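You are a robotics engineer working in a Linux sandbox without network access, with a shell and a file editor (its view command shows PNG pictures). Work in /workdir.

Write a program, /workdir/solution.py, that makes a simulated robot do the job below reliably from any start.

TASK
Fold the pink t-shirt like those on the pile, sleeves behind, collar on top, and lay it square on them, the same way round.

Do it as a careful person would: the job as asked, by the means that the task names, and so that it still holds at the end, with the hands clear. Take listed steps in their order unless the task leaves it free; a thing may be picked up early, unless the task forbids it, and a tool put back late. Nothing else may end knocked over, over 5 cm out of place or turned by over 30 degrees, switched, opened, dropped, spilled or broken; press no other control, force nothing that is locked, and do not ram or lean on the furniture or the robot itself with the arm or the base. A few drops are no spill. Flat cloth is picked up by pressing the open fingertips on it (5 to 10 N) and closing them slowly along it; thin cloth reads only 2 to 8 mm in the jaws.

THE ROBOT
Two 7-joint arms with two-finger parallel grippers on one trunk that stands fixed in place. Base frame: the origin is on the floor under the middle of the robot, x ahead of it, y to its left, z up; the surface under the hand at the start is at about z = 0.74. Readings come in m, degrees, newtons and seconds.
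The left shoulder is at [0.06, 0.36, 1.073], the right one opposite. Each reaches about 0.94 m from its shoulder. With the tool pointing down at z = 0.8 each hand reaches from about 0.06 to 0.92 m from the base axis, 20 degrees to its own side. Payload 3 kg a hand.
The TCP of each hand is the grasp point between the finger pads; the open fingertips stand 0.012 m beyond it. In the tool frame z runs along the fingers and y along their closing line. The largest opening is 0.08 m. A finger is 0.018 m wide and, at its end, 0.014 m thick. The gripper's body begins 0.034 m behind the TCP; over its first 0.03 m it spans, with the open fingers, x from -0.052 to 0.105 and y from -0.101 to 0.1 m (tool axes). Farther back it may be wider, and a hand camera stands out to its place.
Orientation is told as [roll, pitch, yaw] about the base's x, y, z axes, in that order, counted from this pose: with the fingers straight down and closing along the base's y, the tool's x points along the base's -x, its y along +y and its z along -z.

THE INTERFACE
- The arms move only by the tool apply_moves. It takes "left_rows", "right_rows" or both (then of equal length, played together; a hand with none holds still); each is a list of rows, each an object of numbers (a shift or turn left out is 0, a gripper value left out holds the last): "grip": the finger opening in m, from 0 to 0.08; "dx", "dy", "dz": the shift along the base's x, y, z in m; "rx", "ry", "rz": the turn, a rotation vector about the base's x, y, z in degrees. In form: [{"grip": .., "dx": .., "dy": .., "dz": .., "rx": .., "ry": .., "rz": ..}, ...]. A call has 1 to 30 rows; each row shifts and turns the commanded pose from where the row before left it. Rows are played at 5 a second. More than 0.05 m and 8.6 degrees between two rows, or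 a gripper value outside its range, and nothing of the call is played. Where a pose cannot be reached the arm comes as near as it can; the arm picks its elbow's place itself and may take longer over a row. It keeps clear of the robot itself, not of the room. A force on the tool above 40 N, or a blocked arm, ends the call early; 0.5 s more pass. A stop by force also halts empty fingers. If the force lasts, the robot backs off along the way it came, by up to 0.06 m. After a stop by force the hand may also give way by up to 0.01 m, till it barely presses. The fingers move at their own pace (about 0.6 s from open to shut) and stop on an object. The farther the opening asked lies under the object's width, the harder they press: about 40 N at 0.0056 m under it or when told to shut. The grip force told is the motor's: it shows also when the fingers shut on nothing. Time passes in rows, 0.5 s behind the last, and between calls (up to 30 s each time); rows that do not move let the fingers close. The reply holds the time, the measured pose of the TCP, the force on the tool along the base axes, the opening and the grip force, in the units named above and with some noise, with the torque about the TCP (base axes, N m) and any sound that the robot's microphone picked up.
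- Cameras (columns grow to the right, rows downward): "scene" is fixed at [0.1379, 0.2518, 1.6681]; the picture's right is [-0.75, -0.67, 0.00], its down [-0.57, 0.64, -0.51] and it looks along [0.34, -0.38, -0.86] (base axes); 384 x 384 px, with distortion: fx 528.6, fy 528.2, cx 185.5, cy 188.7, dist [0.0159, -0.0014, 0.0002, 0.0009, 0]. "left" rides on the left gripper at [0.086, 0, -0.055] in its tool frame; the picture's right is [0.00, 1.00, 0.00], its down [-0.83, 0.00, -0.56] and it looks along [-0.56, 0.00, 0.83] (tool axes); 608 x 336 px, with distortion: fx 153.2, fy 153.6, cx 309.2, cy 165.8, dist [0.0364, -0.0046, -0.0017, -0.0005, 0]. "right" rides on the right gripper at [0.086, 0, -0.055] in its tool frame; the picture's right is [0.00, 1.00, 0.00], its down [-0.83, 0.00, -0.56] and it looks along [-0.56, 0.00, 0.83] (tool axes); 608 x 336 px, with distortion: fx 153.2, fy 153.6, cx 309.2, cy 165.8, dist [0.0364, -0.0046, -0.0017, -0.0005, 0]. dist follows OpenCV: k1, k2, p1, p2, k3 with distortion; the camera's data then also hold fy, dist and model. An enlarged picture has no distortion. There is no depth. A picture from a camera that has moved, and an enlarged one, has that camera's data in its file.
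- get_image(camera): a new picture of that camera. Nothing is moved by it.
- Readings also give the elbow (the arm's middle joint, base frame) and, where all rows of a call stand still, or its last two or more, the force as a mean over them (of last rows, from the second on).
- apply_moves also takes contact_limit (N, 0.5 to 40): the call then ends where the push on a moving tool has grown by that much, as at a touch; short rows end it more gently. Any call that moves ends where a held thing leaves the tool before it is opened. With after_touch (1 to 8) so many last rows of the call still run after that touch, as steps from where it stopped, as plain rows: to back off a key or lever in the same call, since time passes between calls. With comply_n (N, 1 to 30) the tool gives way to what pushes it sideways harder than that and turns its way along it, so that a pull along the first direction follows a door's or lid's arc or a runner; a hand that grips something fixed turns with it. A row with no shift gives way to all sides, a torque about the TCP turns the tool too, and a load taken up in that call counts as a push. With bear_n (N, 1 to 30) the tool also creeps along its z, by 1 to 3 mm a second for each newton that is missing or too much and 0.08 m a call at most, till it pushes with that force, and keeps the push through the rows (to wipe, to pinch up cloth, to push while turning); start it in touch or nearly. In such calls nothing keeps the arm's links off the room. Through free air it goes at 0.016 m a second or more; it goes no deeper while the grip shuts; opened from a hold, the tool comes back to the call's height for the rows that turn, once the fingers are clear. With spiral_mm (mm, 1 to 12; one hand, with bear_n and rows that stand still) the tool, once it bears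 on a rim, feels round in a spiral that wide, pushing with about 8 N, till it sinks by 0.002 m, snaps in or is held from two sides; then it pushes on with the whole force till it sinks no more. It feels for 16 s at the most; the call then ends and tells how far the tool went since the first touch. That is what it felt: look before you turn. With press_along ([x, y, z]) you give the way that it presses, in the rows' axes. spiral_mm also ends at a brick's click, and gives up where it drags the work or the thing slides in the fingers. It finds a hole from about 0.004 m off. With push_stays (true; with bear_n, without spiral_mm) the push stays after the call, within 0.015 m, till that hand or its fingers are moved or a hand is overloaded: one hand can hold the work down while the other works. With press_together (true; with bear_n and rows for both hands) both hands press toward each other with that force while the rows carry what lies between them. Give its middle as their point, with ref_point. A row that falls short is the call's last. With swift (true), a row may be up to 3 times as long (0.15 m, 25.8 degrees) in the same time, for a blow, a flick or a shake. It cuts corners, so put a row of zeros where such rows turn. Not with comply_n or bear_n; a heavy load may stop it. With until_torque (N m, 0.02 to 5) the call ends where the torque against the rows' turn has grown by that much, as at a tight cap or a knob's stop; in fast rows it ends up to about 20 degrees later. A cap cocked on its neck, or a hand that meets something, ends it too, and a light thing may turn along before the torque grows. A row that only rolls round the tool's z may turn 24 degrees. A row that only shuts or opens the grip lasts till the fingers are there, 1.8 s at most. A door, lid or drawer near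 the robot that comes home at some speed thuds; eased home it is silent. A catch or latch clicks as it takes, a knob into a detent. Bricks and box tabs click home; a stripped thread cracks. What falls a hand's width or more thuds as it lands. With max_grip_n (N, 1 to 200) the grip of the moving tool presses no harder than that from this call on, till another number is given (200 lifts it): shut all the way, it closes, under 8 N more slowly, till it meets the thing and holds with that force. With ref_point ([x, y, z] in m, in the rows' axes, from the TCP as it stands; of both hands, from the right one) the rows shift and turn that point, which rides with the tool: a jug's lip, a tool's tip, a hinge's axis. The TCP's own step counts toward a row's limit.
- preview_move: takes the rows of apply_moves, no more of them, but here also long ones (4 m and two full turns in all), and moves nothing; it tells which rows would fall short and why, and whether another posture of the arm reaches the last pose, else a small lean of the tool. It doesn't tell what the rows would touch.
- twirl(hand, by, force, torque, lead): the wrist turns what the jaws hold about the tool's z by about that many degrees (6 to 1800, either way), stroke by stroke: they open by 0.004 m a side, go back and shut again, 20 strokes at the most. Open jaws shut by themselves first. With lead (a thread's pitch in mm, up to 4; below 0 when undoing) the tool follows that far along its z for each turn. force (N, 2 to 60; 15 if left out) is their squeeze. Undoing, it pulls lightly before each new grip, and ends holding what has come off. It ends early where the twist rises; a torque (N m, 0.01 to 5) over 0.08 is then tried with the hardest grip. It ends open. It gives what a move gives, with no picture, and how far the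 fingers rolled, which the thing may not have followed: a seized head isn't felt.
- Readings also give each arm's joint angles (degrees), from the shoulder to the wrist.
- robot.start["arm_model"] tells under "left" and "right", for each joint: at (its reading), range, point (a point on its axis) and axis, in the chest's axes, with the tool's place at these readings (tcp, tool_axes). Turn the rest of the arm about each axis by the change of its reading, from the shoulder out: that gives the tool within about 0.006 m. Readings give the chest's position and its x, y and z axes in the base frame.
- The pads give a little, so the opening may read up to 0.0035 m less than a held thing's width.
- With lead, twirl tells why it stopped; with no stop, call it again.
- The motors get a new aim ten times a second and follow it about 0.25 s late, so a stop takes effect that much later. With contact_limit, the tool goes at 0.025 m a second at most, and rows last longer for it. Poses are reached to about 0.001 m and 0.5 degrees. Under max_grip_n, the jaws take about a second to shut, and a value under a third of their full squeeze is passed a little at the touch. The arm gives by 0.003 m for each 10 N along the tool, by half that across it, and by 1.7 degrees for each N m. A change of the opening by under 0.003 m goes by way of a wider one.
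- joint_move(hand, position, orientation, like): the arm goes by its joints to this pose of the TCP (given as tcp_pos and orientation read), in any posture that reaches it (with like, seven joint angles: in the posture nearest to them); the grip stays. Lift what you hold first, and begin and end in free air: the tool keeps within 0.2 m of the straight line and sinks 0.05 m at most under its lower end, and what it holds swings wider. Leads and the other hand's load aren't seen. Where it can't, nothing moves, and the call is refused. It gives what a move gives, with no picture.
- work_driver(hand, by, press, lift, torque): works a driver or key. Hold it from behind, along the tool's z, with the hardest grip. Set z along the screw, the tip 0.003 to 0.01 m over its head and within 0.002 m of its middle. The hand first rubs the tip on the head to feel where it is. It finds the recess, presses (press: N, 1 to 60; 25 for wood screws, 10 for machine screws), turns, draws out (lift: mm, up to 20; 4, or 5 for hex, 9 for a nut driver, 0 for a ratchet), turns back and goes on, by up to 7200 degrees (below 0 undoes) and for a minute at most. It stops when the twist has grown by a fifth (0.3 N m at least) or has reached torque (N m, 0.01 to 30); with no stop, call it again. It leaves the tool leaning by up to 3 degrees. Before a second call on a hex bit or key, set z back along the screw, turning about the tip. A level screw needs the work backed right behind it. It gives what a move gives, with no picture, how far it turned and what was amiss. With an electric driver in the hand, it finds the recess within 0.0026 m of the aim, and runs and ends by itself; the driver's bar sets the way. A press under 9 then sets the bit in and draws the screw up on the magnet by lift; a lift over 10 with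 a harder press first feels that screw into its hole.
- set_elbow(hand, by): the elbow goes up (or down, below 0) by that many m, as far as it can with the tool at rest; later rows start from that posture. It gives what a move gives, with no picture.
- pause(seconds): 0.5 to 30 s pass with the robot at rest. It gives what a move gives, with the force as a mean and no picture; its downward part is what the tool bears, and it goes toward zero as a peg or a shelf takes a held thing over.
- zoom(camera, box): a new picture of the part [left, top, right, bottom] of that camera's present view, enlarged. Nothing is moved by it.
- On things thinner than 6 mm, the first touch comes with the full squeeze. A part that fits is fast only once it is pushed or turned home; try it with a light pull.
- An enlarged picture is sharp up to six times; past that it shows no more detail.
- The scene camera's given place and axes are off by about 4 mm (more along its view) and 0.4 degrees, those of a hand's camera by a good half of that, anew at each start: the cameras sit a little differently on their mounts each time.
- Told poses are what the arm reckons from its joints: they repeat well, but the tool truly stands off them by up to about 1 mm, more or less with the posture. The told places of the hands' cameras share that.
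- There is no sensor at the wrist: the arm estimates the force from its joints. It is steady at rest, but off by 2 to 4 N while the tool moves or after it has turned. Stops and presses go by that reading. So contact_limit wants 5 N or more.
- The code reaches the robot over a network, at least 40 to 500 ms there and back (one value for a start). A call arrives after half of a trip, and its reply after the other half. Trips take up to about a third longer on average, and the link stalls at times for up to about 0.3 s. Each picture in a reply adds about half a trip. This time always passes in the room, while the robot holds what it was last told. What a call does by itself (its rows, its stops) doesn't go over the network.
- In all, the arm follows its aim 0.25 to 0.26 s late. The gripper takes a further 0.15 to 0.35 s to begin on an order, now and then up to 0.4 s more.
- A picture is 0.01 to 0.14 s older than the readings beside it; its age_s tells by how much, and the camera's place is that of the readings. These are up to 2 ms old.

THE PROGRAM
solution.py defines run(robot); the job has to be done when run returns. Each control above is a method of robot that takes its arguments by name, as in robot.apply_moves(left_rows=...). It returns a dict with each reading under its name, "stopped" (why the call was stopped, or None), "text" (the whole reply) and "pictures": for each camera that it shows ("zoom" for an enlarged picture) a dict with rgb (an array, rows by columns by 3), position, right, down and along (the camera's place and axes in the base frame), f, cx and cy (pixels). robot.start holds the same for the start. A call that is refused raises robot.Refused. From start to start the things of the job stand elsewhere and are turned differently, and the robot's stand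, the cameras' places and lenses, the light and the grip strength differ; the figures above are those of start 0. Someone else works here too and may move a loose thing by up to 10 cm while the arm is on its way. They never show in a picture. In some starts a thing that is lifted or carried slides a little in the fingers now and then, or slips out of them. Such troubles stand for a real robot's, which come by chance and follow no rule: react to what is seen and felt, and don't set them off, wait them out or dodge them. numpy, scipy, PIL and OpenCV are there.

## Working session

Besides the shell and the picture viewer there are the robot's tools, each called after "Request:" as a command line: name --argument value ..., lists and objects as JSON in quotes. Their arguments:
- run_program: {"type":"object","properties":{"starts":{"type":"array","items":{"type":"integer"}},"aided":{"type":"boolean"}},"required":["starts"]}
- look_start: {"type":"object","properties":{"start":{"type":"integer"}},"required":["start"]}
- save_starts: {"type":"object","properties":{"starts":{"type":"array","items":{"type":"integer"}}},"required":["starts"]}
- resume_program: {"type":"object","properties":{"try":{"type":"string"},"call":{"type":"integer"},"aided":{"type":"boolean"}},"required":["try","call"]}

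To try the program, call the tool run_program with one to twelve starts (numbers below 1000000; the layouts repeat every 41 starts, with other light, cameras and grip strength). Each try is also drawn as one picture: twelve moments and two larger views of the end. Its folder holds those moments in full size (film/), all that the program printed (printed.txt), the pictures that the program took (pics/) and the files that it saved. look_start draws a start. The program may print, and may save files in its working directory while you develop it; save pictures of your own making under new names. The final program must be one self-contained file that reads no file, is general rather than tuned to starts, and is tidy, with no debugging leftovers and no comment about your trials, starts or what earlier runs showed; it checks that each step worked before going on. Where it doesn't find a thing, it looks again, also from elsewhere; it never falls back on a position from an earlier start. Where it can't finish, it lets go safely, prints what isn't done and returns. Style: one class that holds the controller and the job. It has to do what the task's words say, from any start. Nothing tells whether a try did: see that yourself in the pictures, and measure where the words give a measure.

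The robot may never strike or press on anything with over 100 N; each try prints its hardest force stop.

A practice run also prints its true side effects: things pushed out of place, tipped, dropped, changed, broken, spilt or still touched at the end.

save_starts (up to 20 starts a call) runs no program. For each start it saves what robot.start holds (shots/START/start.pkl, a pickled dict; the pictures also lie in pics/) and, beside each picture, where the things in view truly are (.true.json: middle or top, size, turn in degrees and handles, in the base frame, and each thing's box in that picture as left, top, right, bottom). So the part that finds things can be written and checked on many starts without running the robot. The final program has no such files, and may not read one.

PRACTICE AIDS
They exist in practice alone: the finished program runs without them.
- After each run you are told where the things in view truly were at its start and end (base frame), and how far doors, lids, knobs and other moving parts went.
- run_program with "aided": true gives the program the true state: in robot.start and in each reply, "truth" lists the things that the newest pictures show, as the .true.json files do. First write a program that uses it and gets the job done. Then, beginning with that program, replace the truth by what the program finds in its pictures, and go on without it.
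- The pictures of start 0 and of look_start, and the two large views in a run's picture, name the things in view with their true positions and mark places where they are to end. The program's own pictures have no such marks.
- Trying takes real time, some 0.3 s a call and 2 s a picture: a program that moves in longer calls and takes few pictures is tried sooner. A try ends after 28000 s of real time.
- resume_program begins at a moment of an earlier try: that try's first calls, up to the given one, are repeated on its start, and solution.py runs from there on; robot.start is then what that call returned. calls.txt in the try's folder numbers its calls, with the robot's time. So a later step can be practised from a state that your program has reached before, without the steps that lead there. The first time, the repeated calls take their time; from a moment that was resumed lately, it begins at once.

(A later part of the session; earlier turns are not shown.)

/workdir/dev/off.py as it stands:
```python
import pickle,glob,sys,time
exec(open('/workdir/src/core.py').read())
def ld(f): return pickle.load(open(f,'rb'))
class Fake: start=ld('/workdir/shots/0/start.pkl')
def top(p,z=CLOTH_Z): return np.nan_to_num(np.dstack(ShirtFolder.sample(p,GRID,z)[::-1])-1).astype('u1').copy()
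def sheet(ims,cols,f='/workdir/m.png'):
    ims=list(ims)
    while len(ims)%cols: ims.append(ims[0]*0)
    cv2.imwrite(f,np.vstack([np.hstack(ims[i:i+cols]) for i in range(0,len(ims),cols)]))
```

Request:
run_program --starts '[0,1,2,3,4,5,6,7,8,9,12,16]' --aided true

```text
start 0: the program ran to its end; ended at 301 s after 124 calls; force stops 0; side effects: none; picture: runs/023_start0/film.png
truly, at the start (base frame, m): pink t-shirt middle [0.51, 0.083, 0.765], its own corners (two of the hem, then the upper outer ends) [[0.428, 0.056, 0.742], [0.518, 0.051, 0.754], [0.459, 0.171, 0.741], [0.517, 0.008, 0.741]], the middle of its top edge [0.547, 0.186, 0.743], 19% lying open; folded pink t-shirt middle [0.464, -0.249, 0.792], turned -76.0 degrees; folded pink t-shirt middle [0.47, -0.249, 0.771], turned -75.0 degrees; folded pink t-shirt middle [0.475, -0.242, 0.75], turned -78.0 degrees
truly, at the end (base frame, m): pink t-shirt middle [0.603, 0.182, 0.748], its own corners (two of the hem, then the upper outer ends) [[0.503, 0.343, 0.743], [0.389, 0.065, 0.742], [0.688, -0.088, 0.753], [0.74, 0.378, 0.744]], the middle of its top edge [0.678, 0.171, 0.742], 66% lying open; folded pink t-shirt middle [0.464, -0.249, 0.792], turned -76.0 degrees; folded pink t-shirt middle [0.475, -0.242, 0.75], turned -78.0 degrees; folded pink t-shirt middle [0.47, -0.249, 0.771], turned -75.0 degrees
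The shirt is not folded and stacked: stopped in row 1 (left hand): the arm was blocked (forearm on something outside); the commanded pose is now the measured one

start 1: the program ran to its end; ended at 277 s after 103 calls; force stops 0; side effects: none; picture: runs/023_start1/film.png
truly, at the start (base frame, m): pink t-shirt middle [0.474, 0.058, 0.765], its own corners (two of the hem, then the upper outer ends) [[0.396, 0.022, 0.742], [0.486, 0.027, 0.754], [0.412, 0.139, 0.741], [0.49, -0.015, 0.741]], the middle of its top edge [0.498, 0.165, 0.743], 19% lying open; folded pink t-shirt middle [0.459, -0.338, 0.792], turned -80.0 degrees; folded pink t-shirt middle [0.465, -0.338, 0.771], turned -79.0 degrees; folded pink t-shirt middle [0.47, -0.331, 0.75], turned -82.0 degrees
truly, at the end (base frame, m): pink t-shirt middle [0.575, 0.185, 0.769], its own corners (two of the hem, then the upper outer ends) [[0.599, 0.241, 0.745], [0.507, 0.117, 0.742], [0.604, 0.201, 0.746], [0.58, 0.136, 0.751]], the middle of its top edge [0.569, 0.198, 0.742], 16% lying open
The shirt is not folded and stacked: stopped in row 2 (left hand): the arm was blocked (forearm on something outside); the commanded pose is now the measured one

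start 2: the program crashed; ended at 179 s after 68 calls; force stops 0; side effects: none; picture: runs/023_start2/film.png
truly, at the start (base frame, m): pink t-shirt middle [0.449, -0.088, 0.765], its own corners (two of the hem, then the upper outer ends) [[0.365, -0.072, 0.742], [0.441, -0.12, 0.754], [0.446, 0.014, 0.741], [0.42, -0.157, 0.741]], the middle of its top edge [0.531, -0.015, 0.743], 19% lying open; folded pink t-shirt middle [0.475, -0.436, 0.792], turned -83.0 degrees; folded pink t-shirt middle [0.481, -0.436, 0.771], turned -82.0 degrees; folded pink t-shirt middle [0.486, -0.431, 0.75], turned -85.0 degrees
truly, at the end (base frame, m): pink t-shirt middle [0.446, 0.135, 0.752], its own corners (two of the hem, then the upper outer ends) [[0.351, 0.221, 0.745], [0.324, 0.157, 0.749], [0.444, 0.175, 0.751], [0.406, 0.12, 0.75]], the middle of its top edge [0.356, 0.21, 0.742], 28% lying open
Traceback (most recent call last):
  File "solution.py", line 846, in work
    if self.step():
       ~~~~~~~~~^^
  File "solution.py", line 819, in step
    return self.fold_across(sight, box, size)
           ~~~~~~~~~~~~~~~~^^^^^^^^^^^^^^^^^^
  File "solution.py", line 755, in fold_across
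    self.turn_over(radii if in_order else radii[::-1], -strip.axis, 0.02)
    ~~~~~~~~~~~~~~^^^^^^^^^^^^^^^^^^^^^^^^^^^^^^^^^^^^^^^^^^^^^^^^^^^^^^^
  File "solution.py", line 671, in turn_over
    self.let_go(-outward)
    ~~~~~~~~~~~^^^^^^^^^^
  File "solution.py", line 497, in let_go
    self.move(off, {hand: aim._replace(z=aim.z + 0.083, grip=0.035) for hand, aim in off.items()}, speed=0.11)
    ~~~~~~~~~^^^^^^^^^^^^^^^^^^^^^^^^^^^^^^^^^^^^^^^^^^^^^^^^^^^^^^^^^^^^^^^^^^^^^^^^^^^^^^^^^^^^^^^^^^^^^^^^^
  File "solution.py", line 193, in move
    short = self.play(rows, **options)
  File "solution.py", line 177, in play
    raise Setback(stopped)
<run_path>.Setback: stopped in row 6 (left hand): the arm was blocked (forearm on something outside); the commanded pose is now the measured one

During handling of the above exception, another exception occurred:

Traceback (most recent call last):
  File "solution.py", line 901, in run
    def run(robot): J(robot).job()
                    ~~~~~~~~~~~~^^
  File "solution.py", line 900, in job
    s.work(); s.tr('end')
    ~~~~~~^^
  File "solution.py", line 851, in work
    self.let_go_safely()
    ~~~~~~~~~~~~~~~~~~^^
  File "solution.py", line 840, in let_go_safely
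    self.nudge(HANDS, {"grip": 0.06}, {"dz": 0.045}, {"dz": 0.045})
    ~~~~~~~~~~^^^^^^^^^^^^^^^^^^^^^^^^^^^^^^^^^^^^^^^^^^^^^^^^^^^^^
  File "solution.py", line 200, in nudge
    self.play([dict.fromkeys(hands, row) for row in rows], **options)
    ~~~~~~~~~^^^^^^^^^^^^^^^^^^^^^^^^^^^^^^^^^^^^^^^^^^^^^^^^^^^^^^^^
  File "solution.py", line 177, in play
    raise Setback(stopped)
<run_path>.Setback: stopped in row 3 (left hand): the arm was blocked (forearm on something outside); the commanded pose is now the measured one

start 3: the program ran to its end; ended at 258 s after 92 calls; force stops 0; side effects: none; picture: runs/023_start3/film.png
truly, at the start (base frame, m): pink t-shirt middle [0.455, 0.027, 0.765], its own corners (two of the hem, then the upper outer ends) [[0.372, 0.051, 0.742], [0.444, -0.004, 0.754], [0.462, 0.129, 0.741], [0.419, -0.039, 0.741]], the middle of its top edge [0.544, 0.092, 0.743], 19% lying open; folded pink t-shirt middle [0.422, -0.373, 0.792], turned -82.0 degrees; folded pink t-shirt middle [0.428, -0.374, 0.771], turned -80.0 degrees; folded pink t-shirt middle [0.433, -0.367, 0.75], turned -83.0 degrees
truly, at the end (base frame, m): pink t-shirt middle [0.411, -0.373, 0.816], its own corners (two of the hem, then the upper outer ends) [[0.468, -0.268, 0.805], [0.481, -0.42, 0.804], [0.468, -0.346, 0.805], [0.459, -0.395, 0.831]], the middle of its top edge [0.545, -0.349, 0.797], 31% lying open; folded pink t-shirt middle [0.428, -0.374, 0.771], turned -80.0 degrees; folded pink t-shirt middle [0.433, -0.367, 0.75], turned -83.0 degrees

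start 4: the program ran to its end; ended at 263 s after 113 calls; force stops 0; side effects: none; picture: runs/023_start4/film.png
truly, at the start (base frame, m): pink t-shirt middle [0.683, 0.035, 0.765], its own corners (two of the hem, then the upper outer ends) [[0.598, 0.023, 0.742], [0.686, 0.002, 0.754], [0.647, 0.13, 0.741], [0.678, -0.04, 0.741]], the middle of its top edge [0.737, 0.131, 0.743], 19% lying open; folded pink t-shirt middle [0.621, -0.265, 0.792], turned -68.0 degrees; folded pink t-shirt middle [0.628, -0.271, 0.771], turned -67.0 degrees; folded pink t-shirt middle [0.631, -0.262, 0.75], turned -70.0 degrees
truly, at the end (base frame, m): pink t-shirt middle [0.756, 0.014, 0.752], its own corners (two of the hem, then the upper outer ends) [[0.881, 0.012, 0.745], [0.852, 0.051, 0.749], [0.77, -0.021, 0.747], [0.781, 0.064, 0.755]], the middle of its top edge [0.877, 0.01, 0.742], 28% lying open; folded pink t-shirt middle [0.621, -0.265, 0.792], turned -68.0 degrees; folded pink t-shirt middle [0.628, -0.271, 0.771], turned -67.0 degrees; folded pink t-shirt middle [0.631, -0.262, 0.75], turned -70.0 degrees
The shirt is not folded and stacked: the shirt lies where the hands cannot slide it

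start 5: the program ran to its end; ended at 268 s after 102 calls; force stops 0; side effects: none; picture: runs/023_start5/film.png
truly, at the start (base frame, m): pink t-shirt middle [0.565, 0.033, 0.765], its own corners (two of the hem, then the upper outer ends) [[0.482, 0.011, 0.742], [0.571, 0.001, 0.754], [0.518, 0.124, 0.741], [0.568, -0.042, 0.741]], the middle of its top edge [0.607, 0.134, 0.743], 19% lying open; folded pink t-shirt middle [0.561, -0.294, 0.792], turned -70.0 degrees; folded pink t-shirt middle [0.568, -0.299, 0.771], turned -69.0 degrees; folded pink t-shirt middle [0.571, -0.289, 0.75], turned -71.0 degrees
truly, at the end (base frame, m): pink t-shirt middle [0.513, 0.223, 0.752], its own corners (two of the hem, then the upper outer ends) [[0.422, 0.31, 0.744], [0.42, 0.252, 0.756], [0.518, 0.275, 0.751], [0.482, 0.204, 0.751]], the middle of its top edge [0.418, 0.3, 0.742], 27% lying open; folded pink t-shirt middle [0.561, -0.294, 0.792], turned -70.0 degrees; folded pink t-shirt middle [0.571, -0.289, 0.75], turned -71.0 degrees; folded pink t-shirt middle [0.568, -0.299, 0.771], turned -69.0 degrees
The shirt is not folded and stacked: stopped in row 1 (left hand): the arm was blocked (arm near the other arm); the commanded pose is now the measured one

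start 6: the program ran to its end; ended at 271 s after 101 calls; force stops 0; side effects: class pile was pushed out of place; picture: runs/023_start6/film.png
truly, at the start (base frame, m): pink t-shirt middle [0.636, -0.014, 0.765], its own corners (two of the hem, then the upper outer ends) [[0.55, -0.018, 0.742], [0.635, -0.047, 0.754], [0.61, 0.084, 0.741], [0.623, -0.088, 0.741]], the middle of its top edge [0.699, 0.075, 0.743], 19% lying open; folded pink t-shirt middle [0.704, -0.287, 0.792], turned -62.0 degrees; folded pink t-shirt middle [0.709, -0.292, 0.771], turned -61.0 degrees; folded pink t-shirt middle [0.712, -0.284, 0.75], turned -64.0 degrees
truly, at the end (base frame, m): pink t-shirt middle [0.72, 0.186, 0.748], its own corners (two of the hem, then the upper outer ends) [[0.541, 0.325, 0.742], [0.827, 0.436, 0.742], [0.615, 0.2, 0.753], [0.631, -0.012, 0.757]], the middle of its top edge [0.777, -0.011, 0.76], 55% lying open; folded pink t-shirt middle [0.675, -0.231, 0.792], turned -108.0 degrees; folded pink t-shirt middle [0.723, -0.295, 0.75], turned -76.0 degrees; folded pink t-shirt middle [0.717, -0.312, 0.771], turned -77.0 degrees
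The shirt is not folded and stacked: the shirt would not fold neatly

start 7: the program ran to its end; ended at 272 s after 108 calls; force stops 0; side effects: none; picture: runs/023_start7/film.png
truly, at the start (base frame, m): pink t-shirt middle [0.408, 0.096, 0.765], its own corners (two of the hem, then the upper outer ends) [[0.324, 0.077, 0.742], [0.413, 0.063, 0.754], [0.364, 0.188, 0.741], [0.408, 0.021, 0.741]], the middle of its top edge [0.453, 0.196, 0.743], 19% lying open; folded pink t-shirt middle [0.41, -0.244, 0.792], turned -104.0 degrees; folded pink t-shirt middle [0.41, -0.259, 0.771], turned -103.0 degrees; folded pink t-shirt middle [0.417, -0.252, 0.75], turned -105.0 degrees
truly, at the end (base frame, m): pink t-shirt middle [0.453, 0.169, 0.751], its own corners (two of the hem, then the upper outer ends) [[0.368, 0.251, 0.746], [0.353, 0.198, 0.745], [0.462, 0.203, 0.753], [0.398, 0.145, 0.755]], the middle of its top edge [0.352, 0.237, 0.742], 26% lying open; folded pink t-shirt middle [0.41, -0.244, 0.792], turned -104.0 degrees; folded pink t-shirt middle [0.41, -0.259, 0.771], turned -103.0 degrees; folded pink t-shirt middle [0.417, -0.252, 0.75], turned -105.0 degrees
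The shirt is not folded and stacked: stopped in row 16 (left hand): the arm was blocked (arm near the other arm); the commanded pose is now the measured one

start 8: the program ran to its end; ended at 266 s after 119 calls; force stops 0; side effects: none; picture: runs/023_start8/film.png
truly, at the start (base frame, m): pink t-shirt middle [0.621, -0.025, 0.765], its own corners (two of the hem, then the upper outer ends) [[0.535, -0.027, 0.742], [0.619, -0.058, 0.754], [0.597, 0.074, 0.741], [0.606, -0.099, 0.741]], the middle of its top edge [0.686, 0.063, 0.743], 19% lying open; folded pink t-shirt middle [0.72, -0.419, 0.792], turned -66.0 degrees; folded pink t-shirt middle [0.726, -0.424, 0.771], turned -65.0 degrees; folded pink t-shirt middle [0.729, -0.416, 0.75], turned -67.0 degrees
truly, at the end (base frame, m): pink t-shirt middle [0.773, -0.062, 0.752], its own corners (two of the hem, then the upper outer ends) [[0.9, -0.093, 0.748], [0.867, -0.013, 0.751], [0.808, -0.093, 0.747], [0.783, -0.017, 0.755]], the middle of its top edge [0.897, -0.045, 0.742], 28% lying open; folded pink t-shirt middle [0.72, -0.419, 0.792], turned -66.0 degrees; folded pink t-shirt middle [0.726, -0.424, 0.771], turned -65.0 degrees; folded pink t-shirt middle [0.729, -0.416, 0.75], turned -67.0 degrees
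The shirt is not folded and stacked: the shirt lies where the hands cannot slide it

start 9: the program ran to its end; ended at 217 s after 92 calls; force stops 0; side effects: none; picture: runs/023_start9/film.png
truly, at the start (base frame, m): pink t-shirt middle [0.559, 0.174, 0.765], its own corners (two of the hem, then the upper outer ends) [[0.475, 0.159, 0.742], [0.563, 0.141, 0.754], [0.521, 0.268, 0.741], [0.556, 0.099, 0.741]], the middle of its top edge [0.611, 0.271, 0.743], 19% lying open; folded pink t-shirt middle [0.558, -0.197, 0.792], turned -77.0 degrees; folded pink t-shirt middle [0.564, -0.197, 0.771], turned -76.0 degrees; folded pink t-shirt middle [0.569, -0.19, 0.75], turned -79.0 degrees
truly, at the end (base frame, m): pink t-shirt middle [0.558, -0.187, 0.814], its own corners (two of the hem, then the upper outer ends) [[0.647, -0.075, 0.801], [0.647, -0.249, 0.81], [0.585, -0.153, 0.82], [0.609, -0.212, 0.809]], the middle of its top edge [0.679, -0.154, 0.788], 29% lying open; folded pink t-shirt middle [0.556, -0.198, 0.792], turned -77.0 degrees; folded pink t-shirt middle [0.562, -0.198, 0.771], turned -76.0 degrees; folded pink t-shirt middle [0.566, -0.191, 0.75], turned -79.0 degrees

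start 12: the program ran to its end; ended at 263 s after 104 calls; force stops 0; side effects: none; picture: runs/023_start12/film.png
truly, at the start (base frame, m): pink t-shirt middle [0.523, -0.015, 0.765], its own corners (two of the hem, then the upper outer ends) [[0.437, -0.019, 0.742], [0.522, -0.048, 0.754], [0.496, 0.084, 0.741], [0.51, -0.089, 0.741]], the middle of its top edge [0.585, 0.075, 0.743], 19% lying open; folded pink t-shirt middle [0.536, -0.408, 0.792], turned -93.0 degrees; folded pink t-shirt middle [0.538, -0.416, 0.771], turned -92.0 degrees; folded pink t-shirt middle [0.544, -0.412, 0.75], turned -94.0 degrees
truly, at the end (base frame, m): pink t-shirt middle [0.534, -0.41, 0.816], its own corners (two of the hem, then the upper outer ends) [[0.638, -0.368, 0.807], [0.6, -0.456, 0.808], [0.594, -0.383, 0.822], [0.586, -0.445, 0.822]], the middle of its top edge [0.664, -0.409, 0.791], 28% lying open; folded pink t-shirt middle [0.536, -0.408, 0.792], turned -93.0 degrees; folded pink t-shirt middle [0.538, -0.416, 0.771], turned -92.0 degrees; folded pink t-shirt middle [0.544, -0.412, 0.75], turned -94.0 degrees

start 16: the program ran to its end; ended at 306 s after 127 calls; force stops 0; side effects: none; picture: runs/023_start16/film.png
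truly, at the start (base frame, m): pink t-shirt middle [0.634, 0.033, 0.765], its own corners (two of the hem, then the upper outer ends) [[0.554, 0.064, 0.742], [0.62, 0.003, 0.754], [0.65, 0.134, 0.741], [0.592, -0.029, 0.741]], the middle of its top edge [0.728, 0.089, 0.743], 19% lying open; folded pink t-shirt middle [0.632, -0.379, 0.792], turned -86.0 degrees; folded pink t-shirt middle [0.639, -0.382, 0.771], turned -85.0 degrees; folded pink t-shirt middle [0.644, -0.377, 0.75], turned -88.0 degrees
truly, at the end (base frame, m): pink t-shirt middle [0.749, 0.097, 0.747], its own corners (two of the hem, then the upper outer ends) [[0.6, 0.268, 0.745], [0.866, 0.371, 0.742], [0.633, 0.101, 0.747], [0.628, -0.086, 0.741]], the middle of its top edge [0.803, -0.109, 0.742], 59% lying open; folded pink t-shirt middle [0.632, -0.379, 0.792], turned -86.0 degrees; folded pink t-shirt middle [0.644, -0.377, 0.75], turned -88.0 degrees; folded pink t-shirt middle [0.639, -0.382, 0.771], turned -85.0 degrees
The shirt is not folded and stacked: the shirt lies where the hands cannot slide it
```

```bash
cd /workdir; cat > dev/lg.sh <<'EOF'
# compact log: lg.sh run starts...
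r=$1; shift
for k in "$@"; do echo "== $k"; grep -v " OC \|pinch l:\|survey v\|force on the tool changed\|hanging\|taut" runs/${r}_start$k/log.txt | grep -v "side 0.10\|side 0.11" | sed 's/ w=[0-9]*//; s/; the commanded.*//; s/stopped in //; s/the arm was //; s/out of reach, approached as far as the arm can//' | grep -v "SETBACK row" | uniq -f2 | cut -c1-150; done
EOF
bash dev/lg.sh 023 0 1 2 5 7 | grep -v "HS\| side "
```

```text
== 0
[16 t=43] lay (0.74+0.15j) 85 -1 room 0.014 cloth 0.013 stroke 0.37
[27 t=67] lay (0.43+0.33j) 35 1.0 room 0.002 cloth 0.042 stroke 0.41
[42 t=103] box (0.548+0.109j) 19.0 (0.475+0.343j) 0.795
[49 t=123] STOP  ['left hand : row 3 (row 3: the arm would meet the other arm; short by 0.013 m and 1.0 degrees)']
[50 t=124] STOP  ['left hand : row 2 (row 2: the arm would meet the other arm; short by 0.015 m and 1.0 degrees)']
[51 t=124] STOP  ['left hand : row 1 (row 1: the arm would meet the other arm; short by 0.007 m and 0.0 degrees)']
[51 t=124] SETBACK a pose was out of reach
[52 t=126] STOP  ['left hand : row 6 (row 6: the arm would meet the other arm; short by 0.04 m and 2.0 degrees)']
[53 t=127] STOP  ['left hand : row 1 (row 1: the arm would meet the other arm; short by 0.029 m and 5.0 degrees)']
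[54 t=128] STOP  ['left hand : row 1 (row 1: the arm would meet the other arm; short by 0.01 m and 2.0 degrees)']
[55 t=129] STOP  ['left hand : row 2 (row 2: the arm would meet the other arm; short by 0.035 m and 0.0 degrees)']
[58 t=134] box (0.528+0.162j) 17.637 (0.474+0.217j) 0.907
[58 t=134] slide (0.013-0.02j) 135.0 0.023 0.017
[66 t=156] box (0.544+0.141j) 152.021 (0.471+0.218j) 0.924
[75 t=184] box (0.447+0.186j) 153.65 (0.238+0.215j) 0.944
[76 t=189] STOP  ['right hand : row 14 (row 14: the arm would meet the other arm; short by 0.01 m and 1.0 degrees)']
[77 t=190] STOP  ['left hand : row 4 (row 4: the arm would meet the other arm; short by 0.005 m and 0.0 degrees)']
[79 t=192] STOP  ['left hand : row 1 (row 1: the arm would meet the other arm; short by 0.015 m and 5.0 degrees)', 'right hand out of reach, approache
[82 t=196] STOP  ['right hand : row 1 (row 1: the arm would meet the other arm; short by 0.022 m and 1.0 degrees)']
[84 t=202] STOP row 1 (left hand): blocked (forearm on something outside)
[89 t=212] box (0.577+0.217j) 152.825 (0.134+0.23j) 0.891
[102 t=242] lay (0.71+0.11j) 70 -1 room 0.005 cloth 0.058 stroke 0.39
[121 t=291] lay (0.72+0.15j) 80 -1 room 0.016 cloth 0.042 stroke 0.37
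== 1
[16 t=41] lay (0.72+0.09j) 80 -1 room 0.008 cloth 0.071 stroke 0.37
[27 t=75] lay (0.44+0.35j) 25 1.0 room 0.01 cloth 0.049 stroke 0.47
[43 t=118] box (0.501+0.226j) 12.324 (0.479+0.351j) 0.742
[52 t=147] box (0.506+0.183j) 6.914 (0.474+0.205j) 0.937
[52 t=147] slide (0.038-0.04j) 142.5 0.024 0.081
[60 t=171] box (0.541+0.138j) 148.856 (0.474+0.205j) 0.943
[69 t=197] box (0.457+0.188j) 152.319 (0.246+0.208j) 0.926
[70 t=202] STOP  ['right hand : row 15 (row 15: the arm would meet the other arm; short by 0.029 m and 3.0 degrees)']
[71 t=204] STOP  ['left hand : row 3 (row 3: the arm would meet the other arm; short by 0.011 m and 0.0 degrees)']
[73 t=207] STOP  ['left hand : row 1 (row 1: the arm would meet the other arm; short by 0.017 m and 5.0 degrees)', 'right hand out of reach, approache
[76 t=216] STOP row 1 (left hand): blocked (arm near the other arm)
[80 t=223] box (0.449+0.194j) 152.35 (0.247+0.209j) 0.919
[81 t=229] STOP  ['right hand : row 15 (row 15: the arm would meet the other arm; short by 0.033 m and 4.0 degrees)']
[82 t=231] STOP  ['left hand : row 4 (row 4: the arm would meet the other arm; short by 0.005 m and 0.0 degrees)']
[84 t=233] STOP  ['left hand : row 1 (row 1: the arm would meet the other arm; short by 0.016 m and 5.0 degrees)', 'right hand out of reach, approache
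[87 t=239] STOP  ['right hand : row 1 (row 1: the arm would meet the other arm; short by 0.022 m and 1.0 degrees)']
[88 t=240] STOP row 3 (left hand): blocked (arm near the other arm)
[92 t=246] box (0.467+0.185j) 152.249 (0.247+0.213j) 0.914
[93 t=251] STOP  ['right hand : row 15 (row 15: the arm would meet the other arm; short by 0.033 m and 4.0 degrees)']
[94 t=252] STOP  ['right hand : row 1 (row 1: the arm would meet the other arm; short by 0.031 m and 5.0 degrees)']
[96 t=255] STOP  ['left hand : row 1 (row 1: the arm would meet the other arm; short by 0.02 m and 6.0 degrees)', 'right hand out of reach, approached
[99 t=262] STOP  ['right hand : row 1 (row 1: the arm would meet the other arm; short by 0.013 m and 0.0 degrees)']
[101 t=270] STOP row 2 (left hand): blocked (forearm on something outside)
== 2
[16 t=43] lay (0.74+0.05j) 85 -1 room 0.01 cloth 0.109 stroke 0.35
[27 t=69] lay (0.47+0.27j) 20 1.0 room 0.01 cloth 0.073 stroke 0.47
[43 t=109] box (0.512+0.13j) 6.993 (0.473+0.363j) 0.746
[52 t=136] box (0.518+0.08j) 2.545 (0.469+0.215j) 0.901
[52 t=136] slide 0j 142.5 0.024 0.064
[60 t=158] box (0.521+0.076j) 144.207 (0.474+0.215j) 0.894
[66 t=177] STOP row 6 (left hand): blocked (forearm on something outside)
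[67 t=178] STOP row 2 (left hand): blocked (forearm on something outside)
[68 t=179] STOP row 3 (left hand): blocked (forearm on something outside)
== 5
[16 t=35] lay (0.81+0.11j) 80 -1 room 0.015 cloth 0.039 stroke 0.47
[27 t=70] lay (0.52+0.35j) 30 1.0 room 0.014 cloth 0.032 stroke 0.47
[40 t=111] STOP  ['right hand : row 1 (row 1: the arm would meet the other arm; short by 0.011 m and 0.0 degrees)']
[41 t=112] STOP  ['right hand : row 1 (row 1: the arm would meet the other arm; short by 0.01 m and 1.0 degrees)']
[42 t=113] STOP  ['right hand : row 1 (row 1: the arm is stretched; short by 0.008 m and 1.0 degrees)']
[42 t=113] SETBACK a pose was out of reach
[44 t=118] STOP  ['left hand : row 3 (row 3: the arm would meet the other arm; short by 0.004 m and 0.0 degrees)']
[45 t=119] STOP  ['left hand : row 1 (row 1: the arm would meet the other arm; short by 0.013 m and 1.0 degrees)']
[48 t=125] box (0.597+0.228j) 16.186 (0.486+0.353j) 0.759
[57 t=152] box (0.608+0.176j) 12.55 (0.482+0.205j) 0.929
[57 t=152] slide (-0.025-0.02j) 135.0 0.019 0.012
[65 t=177] box (0.59+0.154j) 146.737 (0.491+0.206j) 0.917
[65 t=177] slide 0.02j 0.0 0.02 0.012
[73 t=197] box (0.592+0.173j) 146.767 (0.492+0.206j) 0.917
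[74 t=202] STOP  ['left hand : row 15 (row 15: joint 1 at its end (1 is at the shoulder); short by 0.029 m and 8.0 degrees)']
[75 t=203] STOP  ['left hand : row 1 (row 1: joint 1 at its end (1 is at the shoulder); short by 0.016 m and 5.0 degrees)']
[76 t=204] STOP  ['left hand : row 1 (row 1: joint 1 at its end (1 is at the shoulder); short by 0.006 m and 2.0 degrees)']
[76 t=204] SETBACK a pose was out of reach
[77 t=208] STOP row 14 (left hand): blocked (forearm on something outside)
[82 t=219] box (0.592+0.173j) 146.796 (0.492+0.205j) 0.918
[91 t=242] box (0.508+0.23j) 143.279 (0.243+0.202j) 0.937
[92 t=248] STOP  ['right hand : row 16 (row 16: the arm would meet the other arm; short by 0.035 m and 3.0 degrees)']
[94 t=251] STOP row 1 (left hand): blocked (arm near the other arm)
[98 t=257] box (0.508+0.231j) 143.429 (0.244+0.202j) 0.94
[99 t=262] STOP  ['right hand : row 14 (row 14: the arm would meet the other arm; short by 0.006 m and 1.0 degrees)']
[101 t=266] STOP row 1 (left hand): blocked (arm near the other arm)
== 7
[16 t=40] lay (0.72+0.17j) 80 -1 room 0.009 cloth 0.082 stroke 0.39
[27 t=66] lay (0.45+0.37j) 25 1.0 room 0.0 cloth 0.057 stroke 0.47
[42 t=105] box (0.521+0.126j) 5.541 (0.477+0.363j) 0.78
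[51 t=130] box (0.512+0.192j) 5.904 (0.476+0.205j) 0.934
[51 t=130] slide (0.025-0.08j) 142.5 0.024 0.064
[59 t=154] box (0.543+0.11j) 147.798 (0.479+0.204j) 0.934
[68 t=180] box (0.456+0.165j) 145.323 (0.236+0.203j) 0.944
[69 t=186] STOP  ['right hand : row 15 (row 15: the arm would meet the other arm; short by 0.025 m and 3.0 degrees)']
[70 t=187] STOP  ['right hand : row 1 (row 1: the arm would meet the other arm; short by 0.026 m and 4.0 degrees)']
[72 t=190] STOP  ['left hand : row 1 (row 1: the arm would meet the other arm; short by 0.017 m and 5.0 degrees)', 'right hand out of reach, approache
[75 t=195] STOP row 1 (left hand): blocked (arm near the other arm)
[79 t=201] box (0.451+0.17j) 145.152 (0.236+0.203j) 0.954
[80 t=208] STOP  ['right hand : row 15 (row 15: the arm would meet the other arm; short by 0.023 m and 3.0 degrees)']
[81 t=210] STOP  ['right hand : row 1 (row 1: the arm would meet the other arm; short by 0.024 m and 5.0 degrees)']
[83 t=213] STOP  ['left hand : row 1 (row 1: the arm would meet the other arm; short by 0.016 m and 5.0 degrees)', 'right hand out of reach, approache
[86 t=218] STOP row 1 (left hand): blocked (arm near the other arm)
[90 t=224] box (0.445+0.175j) 143.951 (0.235+0.203j) 0.954
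[91 t=230] STOP row 16 (left hand): blocked (arm near the other arm)
[92 t=234] STOP  ['left hand : row 9 (row 9: the arm would meet the other arm; short by 0.028 m and 0.0 degrees)']
[97 t=242] box (0.445+0.176j) 144.01 (0.234+0.203j) 0.955
[98 t=248] STOP row 17 (left hand): blocked (arm near the other arm)
[99 t=252] STOP  ['left hand : row 8 (row 8: the arm would meet the other arm; short by 0.024 m and 0.0 degrees)']
[104 t=259] box (0.445+0.176j) 143.899 (0.235+0.203j) 0.955
[105 t=264] STOP row 16 (left hand): blocked (arm near the other arm)
[106 t=267] STOP  ['left hand : row 9 (row 9: the arm would meet the other arm; short by 0.043 m and 0.0 degrees)']
```

```bash
cd /workdir && python3 dev/sv.py 4 runs/023_start*/v06_survey_l.pkl; for k in 0 1 2 3 4 5 6 7 8 9 12 16; do echo $k $(grep -m1 HS runs/023_start$k/log.txt | cut -d']' -f2) $(grep " lay " runs/023_start$k/log.txt | sed -n 2p | cut -d']' -f2); grep -m1 "side 0.1[5-9]" runs/023_start$k/log.txt| cut -d']' -f2; done
```

```text
0 HS (0.33, 0.0) lay (0.43+0.33j) 35 1.0 room 0.002 cloth 0.042 stroke 0.41
 side 0.167 0.005 L 0.442 reach 0.258 0.242 skew -3.721 -3.907 stray 0.017 half 0.24 hemw 0.302 False
1 HS (0.33, 0.06) lay (0.44+0.35j) 25 1.0 room 0.01 cloth 0.049 stroke 0.47
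 side 0.17 0.006 L 0.446 reach 0.256 0.262 skew -5.819 -2.29 stray 0.021 half 0.249 hemw 0.28 False
2 HS (0.33, 0.06) lay (0.47+0.27j) 20 1.0 room 0.01 cloth 0.073 stroke 0.47
 side 0.169 0.005 L 0.469 reach 0.264 0.25 skew -2.543 -1.818 stray 0.021 half 0.238 hemw 0.278 False
3 HS (0.315, 0.03) lay (0.48+0.31j) 20 1.0 room 0.013 cloth 0.081 stroke 0.49
 side 0.169 0.004 L 0.462 reach 0.268 0.262 skew -1.999 -0.978 stray 0.024 half 0.242 hemw 0.287 False
4 HS (0.33, 0.06) lay (0.46+0.19j) 85 1.0 room 0.044 cloth 0.016 stroke 0.45
 side 0.167 0.007 L 0.438 reach 0.263 0.268 skew -1.553 -2.598 stray 0.019 half 0.259 hemw 0.278 False
5 HS (0.315, 0.03) lay (0.52+0.35j) 30 1.0 room 0.014 cloth 0.032 stroke 0.47
 side 0.172 0.006 L 0.437 reach 0.25 0.27 skew -3.037 -4.962 stray 0.021 half 0.256 hemw 0.303 False
6 HS (0.33, 0.0) lay (0.46+0.21j) 90 1.0 room 0.01 cloth 0.022 stroke 0.41
 side 0.162 0.006 L 0.44 reach 0.249 0.258 skew -4.854 -1.231 stray 0.022 half 0.246 hemw 0.283 False
7 HS (0.33, 0.0) lay (0.45+0.37j) 25 1.0 room 0.0 cloth 0.057 stroke 0.47
 side 0.173 0.005 L 0.45 reach 0.262 0.272 skew -1.761 -3.667 stray 0.019 half 0.26 hemw 0.296 False
8 HS (0.33, 0.06) lay (0.45+0.07j) 90 1.0 room 0.041 cloth 0.016 stroke 0.47
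 side 0.174 0.006 L 0.446 reach 0.262 0.269 skew -3.492 -4.154 stray 0.021 half 0.257 hemw 0.292 False
9 HS (0.33, 0.06) lay (0.39+0.31j) 80 1.0 room 0.009 cloth 0.027 stroke 0.49
 side 0.172 0.006 L 0.443 reach 0.256 0.271 skew -3.871 -3.572 stray 0.021 half 0.256 hemw 0.296 False
12 HS (0.33, 0.0) lay (0.46+0.25j) 30 1.0 room 0.004 cloth 0.024 stroke 0.47
 side 0.171 0.005 L 0.446 reach 0.261 0.265 skew -3.561 -3.322 stray 0.019 half 0.255 hemw 0.29 False
16 HS (0.315, 0.03) lay (0.45+0.13j) 90 1.0 room 0.027 cloth 0.018 stroke 0.45
 side 0.166 0.005 L 0.449 reach 0.272 0.254 skew -3.3 -5.694 stray 0.023 half 0.237 hemw 0.283 False
```

View /workdir/m.png

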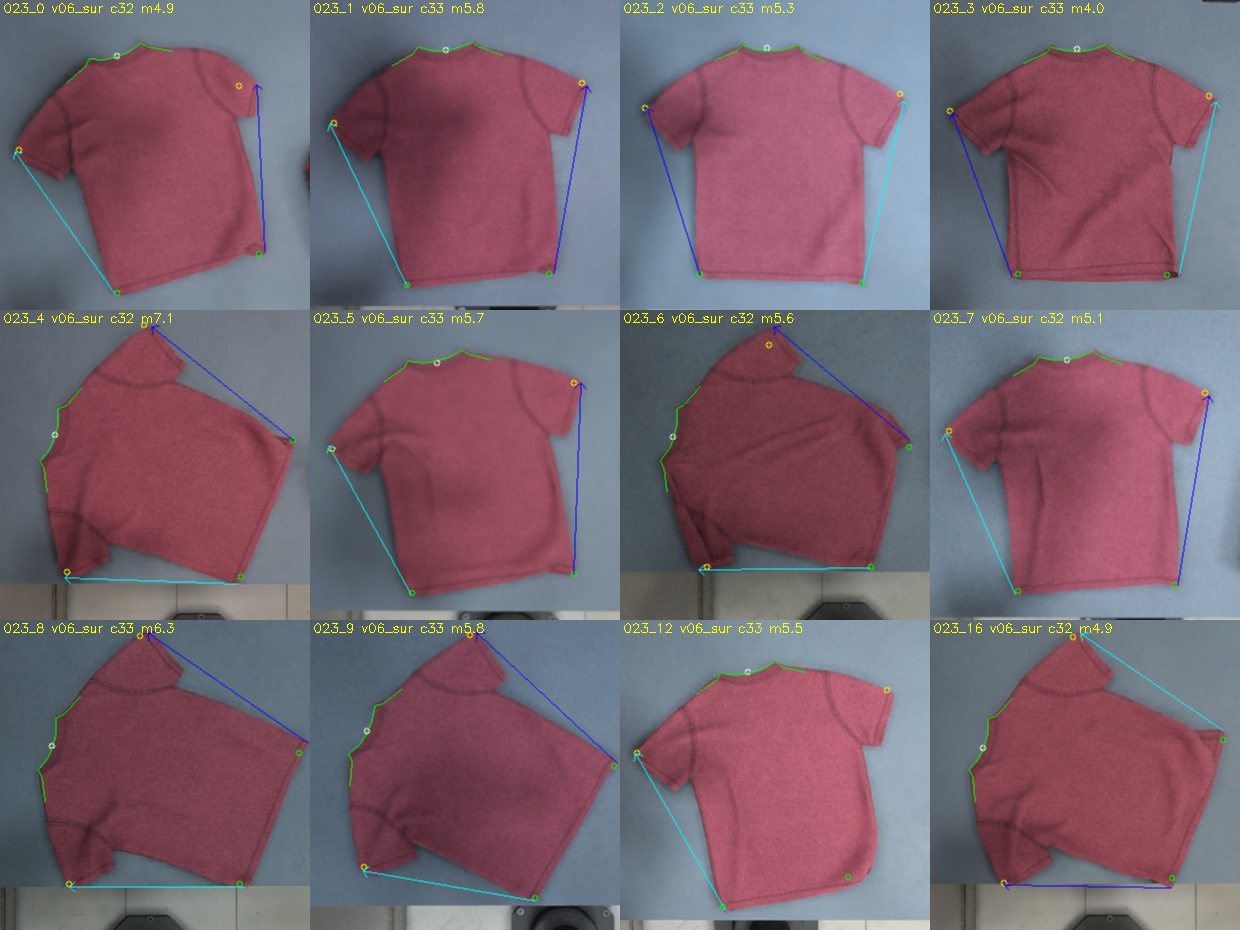

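```bash
cd /workdir && bash dev/lg.sh 023 3 4 6 8 9 12 16 | grep -v "HS\| side \| lay " | sed 's/(row [0-9]*: //' | cut -c1-110; python3 dev/big.py 3 0.4 0.001 $(ls runs/023_start*/v*check_stack_r.pkl | sed 's/$/@0.815/')
```

```text
== 3
[43 t=113] box (0.532+0.167j) 8.073 (0.481+0.37j) 0.751
[52 t=140] box (0.535+0.107j) 4.685 (0.482+0.209j) 0.92
[52 t=140] slide 0j 142.5 0.023 0.074
[60 t=163] box (0.533+0.101j) 146.335 (0.485+0.209j) 0.921
[69 t=197] box (0.441+0.152j) 148.6 (0.248+0.211j) 0.907
[70 t=203] STOP  ['right hand : row 15 the arm would meet the other arm; short by 0.032 m and 3.0 degrees)']
[72 t=205] STOP row 1 (left hand): blocked (arm near the other arm)
[76 t=211] box (0.441+0.153j) 149.288 (0.249+0.212j) 0.906
[77 t=217] STOP  ['right hand : row 15 the arm would meet the other arm; short by 0.029 m and 3.0 degrees)']
[78 t=218] STOP  ['left hand : row 4 the arm would meet the other arm; short by 0.005 m and 0.0 degrees)']
[80 t=220] STOP  ['left hand : row 1 the arm would meet the other arm; short by 0.015 m and 5.0 degrees)', 'ri
[83 t=226] STOP  ['right hand : row 1 the arm would meet the other arm; short by 0.014 m and 0.0 degrees)']
[87 t=241] STOP  ['left hand : row 14 the arm would meet the other arm; short by 0.011 m and 0.0 degrees)']
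== 4
[33 t=79] slide (0.088-0.02j) -75.0 0.028 0.012
[41 t=98] box (0.734+0.171j) -2.662 (0.469+0.479j) 0.731
[62 t=145] box (0.706+0.142j) 67.686 (0.479+0.366j) 0.779
[62 t=145] slide (-0.075+0.1j) 22.5 0.033 0.025
[70 t=162] box (0.632+0.251j) 88.013 (0.477+0.37j) 0.774
[79 t=186] box (0.574+0.25j) 92.186 (0.479+0.211j) 0.934
[79 t=186] slide (0.088-0.24j) -90.0 0.0 -0.011
[87 t=207] box (0.653+0.008j) 2.261 (0.479+0.21j) 0.948
[96 t=228] box (0.761+0.014j) 1.218 (0.242+0.209j) 0.936
[96 t=228] SETBACK the shirt lies where the hands cannot slide it
[97 t=233] STOP row 15 (left hand): blocked
[101 t=238] box (0.76+0.014j) 1.297 (0.242+0.209j) 0.939
[101 t=238] SETBACK the shirt lies where the hands cannot slide it
[102 t=243] STOP row 15 (left hand): blocked
[106 t=248] box (0.761+0.014j) 1.127 (0.242+0.209j) 0.936
[106 t=248] SETBACK the shirt lies where the hands cannot slide it
[107 t=252] STOP row 14 (left hand): blocked
[111 t=257] box (0.76+0.014j) 1.152 (0.242+0.209j) 0.938
[111 t=257] SETBACK the shirt lies where the hands cannot slide it
[112 t=261] STOP row 13 (left hand): blocked
== 6
== 8
[43 t=97] box (0.704+0.029j) 73.371 (0.487+0.366j) 0.763
[43 t=97] slide (-0.062+0.06j) 22.5 0.034 0.011
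[51 t=113] box (0.639+0.097j) 93.967 (0.486+0.367j) 0.761
[60 t=135] box (0.584+0.091j) 97.897 (0.496+0.209j) 0.945
[60 t=135] slide (0.088-0.18j) -90.0 -0.0 -0.002
[68 t=154] box (0.677-0.096j) 9.924 (0.487+0.216j) 0.934
[77 t=178] box (0.79-0.069j) 11.297 (0.242+0.226j) 0.923
[77 t=178] SETBACK the shirt lies where the hands cannot slide it
[82 t=188] box (0.789-0.069j) 11.411 (0.242+0.226j) 0.92
[82 t=188] SETBACK the shirt lies where the hands cannot slide it
[87 t=197] box (0.79-0.069j) 11.395 (0.242+0.226j) 0.922
[87 t=197] SETBACK the shirt lies where the hands cannot slide it
[92 t=208] box (0.79-0.068j) 11.196 (0.242+0.226j) 0.922
[92 t=208] SETBACK the shirt lies where the hands cannot slide it
[97 t=219] box (0.789-0.069j) 11.382 (0.242+0.226j) 0.921
[97 t=219] SETBACK the shirt lies where the hands cannot slide it
[102 t=229] box (0.791-0.069j) 11.324 (0.243+0.226j) 0.92
[102 t=229] SETBACK the shirt lies where the hands cannot slide it
[107 t=239] box (0.791-0.068j) 11.314 (0.242+0.226j) 0.924
[107 t=239] SETBACK the shirt lies where the hands cannot slide it
[112 t=249] box (0.79-0.069j) 11.362 (0.242+0.226j) 0.923
[112 t=249] SETBACK the shirt lies where the hands cannot slide it
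[117 t=260] box (0.79-0.068j) 11.53 (0.243+0.226j) 0.917
[117 t=260] SETBACK the shirt lies where the hands cannot slide it
== 9
[43 t=100] box (0.637+0.232j) 64.043 (0.481+0.368j) 0.762
[43 t=100] slide (-0.012+0.08j) 0.0 0.027 0.052
[51 t=117] box (0.618+0.313j) 61.056 (0.473+0.371j) 0.767
[60 t=137] box (0.567+0.34j) 63.517 (0.473+0.209j) 0.925
[60 t=137] slide (0.013-0.16j) 90.0 0.021 0.01
[68 t=157] box (0.583+0.181j) 153.34 (0.481+0.212j) 0.916
[77 t=180] box (0.486+0.221j) 152.586 (0.237+0.209j) 0.947
[78 t=184] STOP  ['right hand : row 14 the arm would meet the other arm; short by 0.04 m and 5.0 degrees)']
[79 t=187] STOP  ['left hand : row 3 the arm would meet the other arm; short by 0.032 m and 0.0 degrees)']
[81 t=189] STOP  ['left hand : row 1 the arm would meet the other arm; short by 0.017 m and 5.0 degrees)', 'ri
[84 t=194] STOP  ['left hand : row 1 the arm would meet the other arm; short by 0.013 m and 1.0 degrees)', 'ri
== 12
[67 t=167] box (0.524+0.131j) 18.572 (0.494+0.351j) 0.772
[76 t=189] box (0.541+0.08j) 15.835 (0.492+0.196j) 0.933
[85 t=210] box (0.639+0.113j) 15.241 (0.243+0.195j) 0.935
[85 t=210] slide (-0.137-0.1j) 120.0 0.025 0.077
[93 t=230] box (0.488+0.014j) 133.212 (0.246+0.198j) 0.937
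[97 t=245] aside 0.254 0.052
[99 t=250] aside 0.254 0.05
[99 t=250] aside 0.214 0.008
== 16
[33 t=77] slide (0.1+0.06j) -82.5 0.032 0.01
[41 t=98] box (0.747+0.2j) -7.207 (0.47+0.485j) 0.718
[41 t=98] SETBACK the shirt lies where the hands cannot slide it
[46 t=109] SETBACK the shirt lies where the hands cannot slide it
[51 t=120] SETBACK the shirt lies where the hands cannot slide it
[56 t=132] SETBACK the shirt lies where the hands cannot slide it
[92 t=218] box (0.698+0.051j) -73.285 (0.477+0.364j) 0.765
[92 t=218] slide (-0.05+0.02j) -30.0 0.026 0.001
```

View /workdir/m.png

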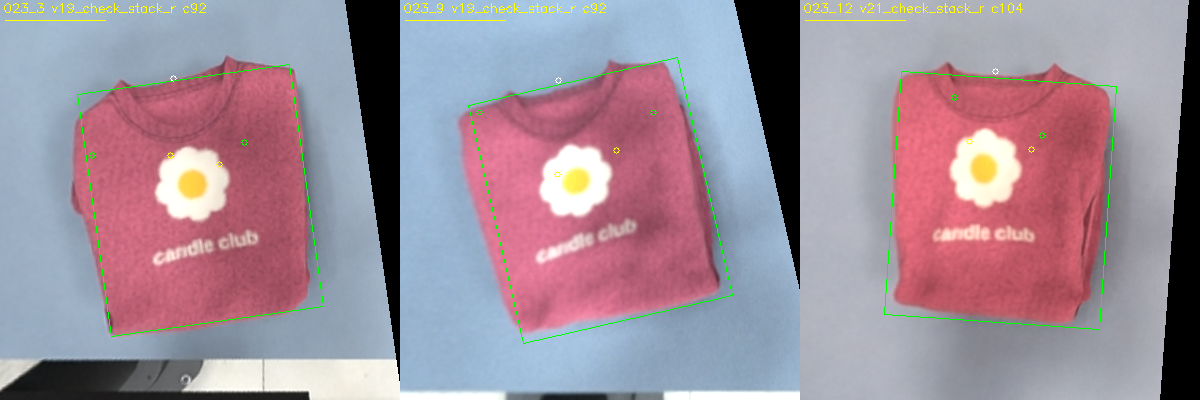

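```bash
cd /workdir && grep -v " OC " runs/023_start6/log.txt | sed 's/ w=[0-9]*//; s/table [^ ]* //' | grep "survey\| lay\|STOP\|pinch" | cut -c1-170 | sed -n 8,40p; python3 dev/sv.py 4 runs/023_start6/v{08,10,12,14}_survey_l.pkl runs/023_start4/v{08,10}_survey_l.pkl runs/023_start12/v{08,10}_survey_l.pkl runs/023_start16/v{08,16,18,24}_survey_l.pkl
```

```text
[27 t=62] lay (0.46+0.21j) 90 1.0 room 0.01 cloth 0.022 stroke 0.41
[33 t=75] survey v06 area 0.162 pile (0.674-0.234j) -17.0
[36 t=87] pinch l:[0.4577,0.3783,0.7564] [0,0,-89] q[-2,0,3,5] F[0,0,6] o=0.0047 r:[0.4601,0.0488,0.7546] [0,0,90] q[35,10,-14,24] F[0,1,5] o=0.0043
[38 t=91] lay (0.47+0.21j) 85 1.0 room 0.026 cloth 0.016 stroke 0.43
[44 t=109] survey v08 area 0.162 pile (0.674-0.234j) -17.0
[46 t=116] STOP stopped in row 1 (left hand): the force on the tool changed by as much as was asked; the commanded pose now li []
[47 t=120] pinch l:[0.4759,0.3721,0.7562] [0,0,-94] q[-1,0,0,7] F[2,-1,5] o=0.0047 r:[0.4543,0.0518,0.7545] [0,0,86] q[38,8,-12,24] F[-2,0,6] o=0.0047
[49 t=124] lay (0.46+0.21j) 90 1.0 room 0.01 cloth 0.022 stroke 0.41
[55 t=143] survey v10 area 0.164 pile (0.674-0.234j) -17.0
[57 t=149] STOP stopped in row 1 (left hand): the force on the tool changed by as much as was asked; the commanded pose now li []
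[58 t=155] pinch l:[0.4289,0.3701,0.7562] [0,0,-88] q[-2,0,-2,2] F[-2,1,6] o=0.0046 r:[0.4434,0.0414,0.7549] [0,0,93] q[38,7,-10,22] F[0,0,7] o=0.0038
[60 t=160] lay (0.46+0.21j) 90 1.0 room 0.01 cloth 0.022 stroke 0.41
[66 t=178] survey v12 area 0.155 pile (0.674-0.233j) -17.0
[68 t=183] STOP stopped in row 1 (left hand): the force on the tool changed by as much as was asked; the commanded pose now li []
[69 t=186] pinch l:[0.461,0.0421,0.7564] [0,0,-59] q[17,17,-28,20] F[2,1,7] o=0.0042 r:[0.569,-0.2801,1.2702] [0,4,0] q[16,-6,0,95] F[2,1,-2] o=0.08
[75 t=205] pinch l:[0.5999,0.4056,0.9793] [0,0,-90] q[-13,8,-1,48] F[0,-1,-2] o=0.004 r:[0.6081,0.1635,0.7547] [0,0,110] q[36,12,-14,52] F[0,-1,4] o=0.0036
[78 t=214] STOP stopped in row 3 (right hand): the force on the tool changed by as much as was asked; the commanded pose now l []
[79 t=215] lay (0.84+0.15j) 90 -1 room -0.009 cloth -0.02 stroke 0.43
[85 t=228] survey v15 area 0.128 pile (0.674-0.234j) -17.0
[87 t=236] STOP stopped in row 1 (left hand): the force on the tool changed by as much as was asked; the commanded pose now li []
[88 t=239] pinch l:[0.8137,0.4087,0.7547] [0,0,-150] q[-9,7,-9,50] F[-2,0,7] o=0.0036 r:[0.5703,-0.2798,1.2712] [0,4,0] q[11,-2,0,95] F[1,0,-2] o=0.08
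[93 t=252] STOP stopped in row 1 (right hand): the force on the tool changed by as much as was asked; the commanded pose now l []
[94 t=254] pinch l:[0.5998,0.4053,0.98] [0,0,-90] q[-6,1,0,48] F[1,0,1] o=0.0036 r:[0.6141,0.1089,0.7546] [0,0,76] q[31,12,-14,45] F[1,1,6] o=0.0034
[97 t=261] STOP stopped in row 2 (right hand): the force on the tool changed by as much as was asked; the commanded pose now l []
[98 t=262] lay (0.8+0.19j) 90 -1 room -0.002 cloth 0.007 stroke 0.27Traceback (most recent call last):
  File "/workdir/dev/sv.py", line 6, in <module>
    p=ld(f); t=[t for t in p['truth'] or [] if t['name']=='pink t-shirt']; im=top(p)
  File "<string>", line 3, in ld
FileNotFoundError: [Errno 2] No such file or directory: 'runs/023_start6/v14_survey_l.pkl'
```

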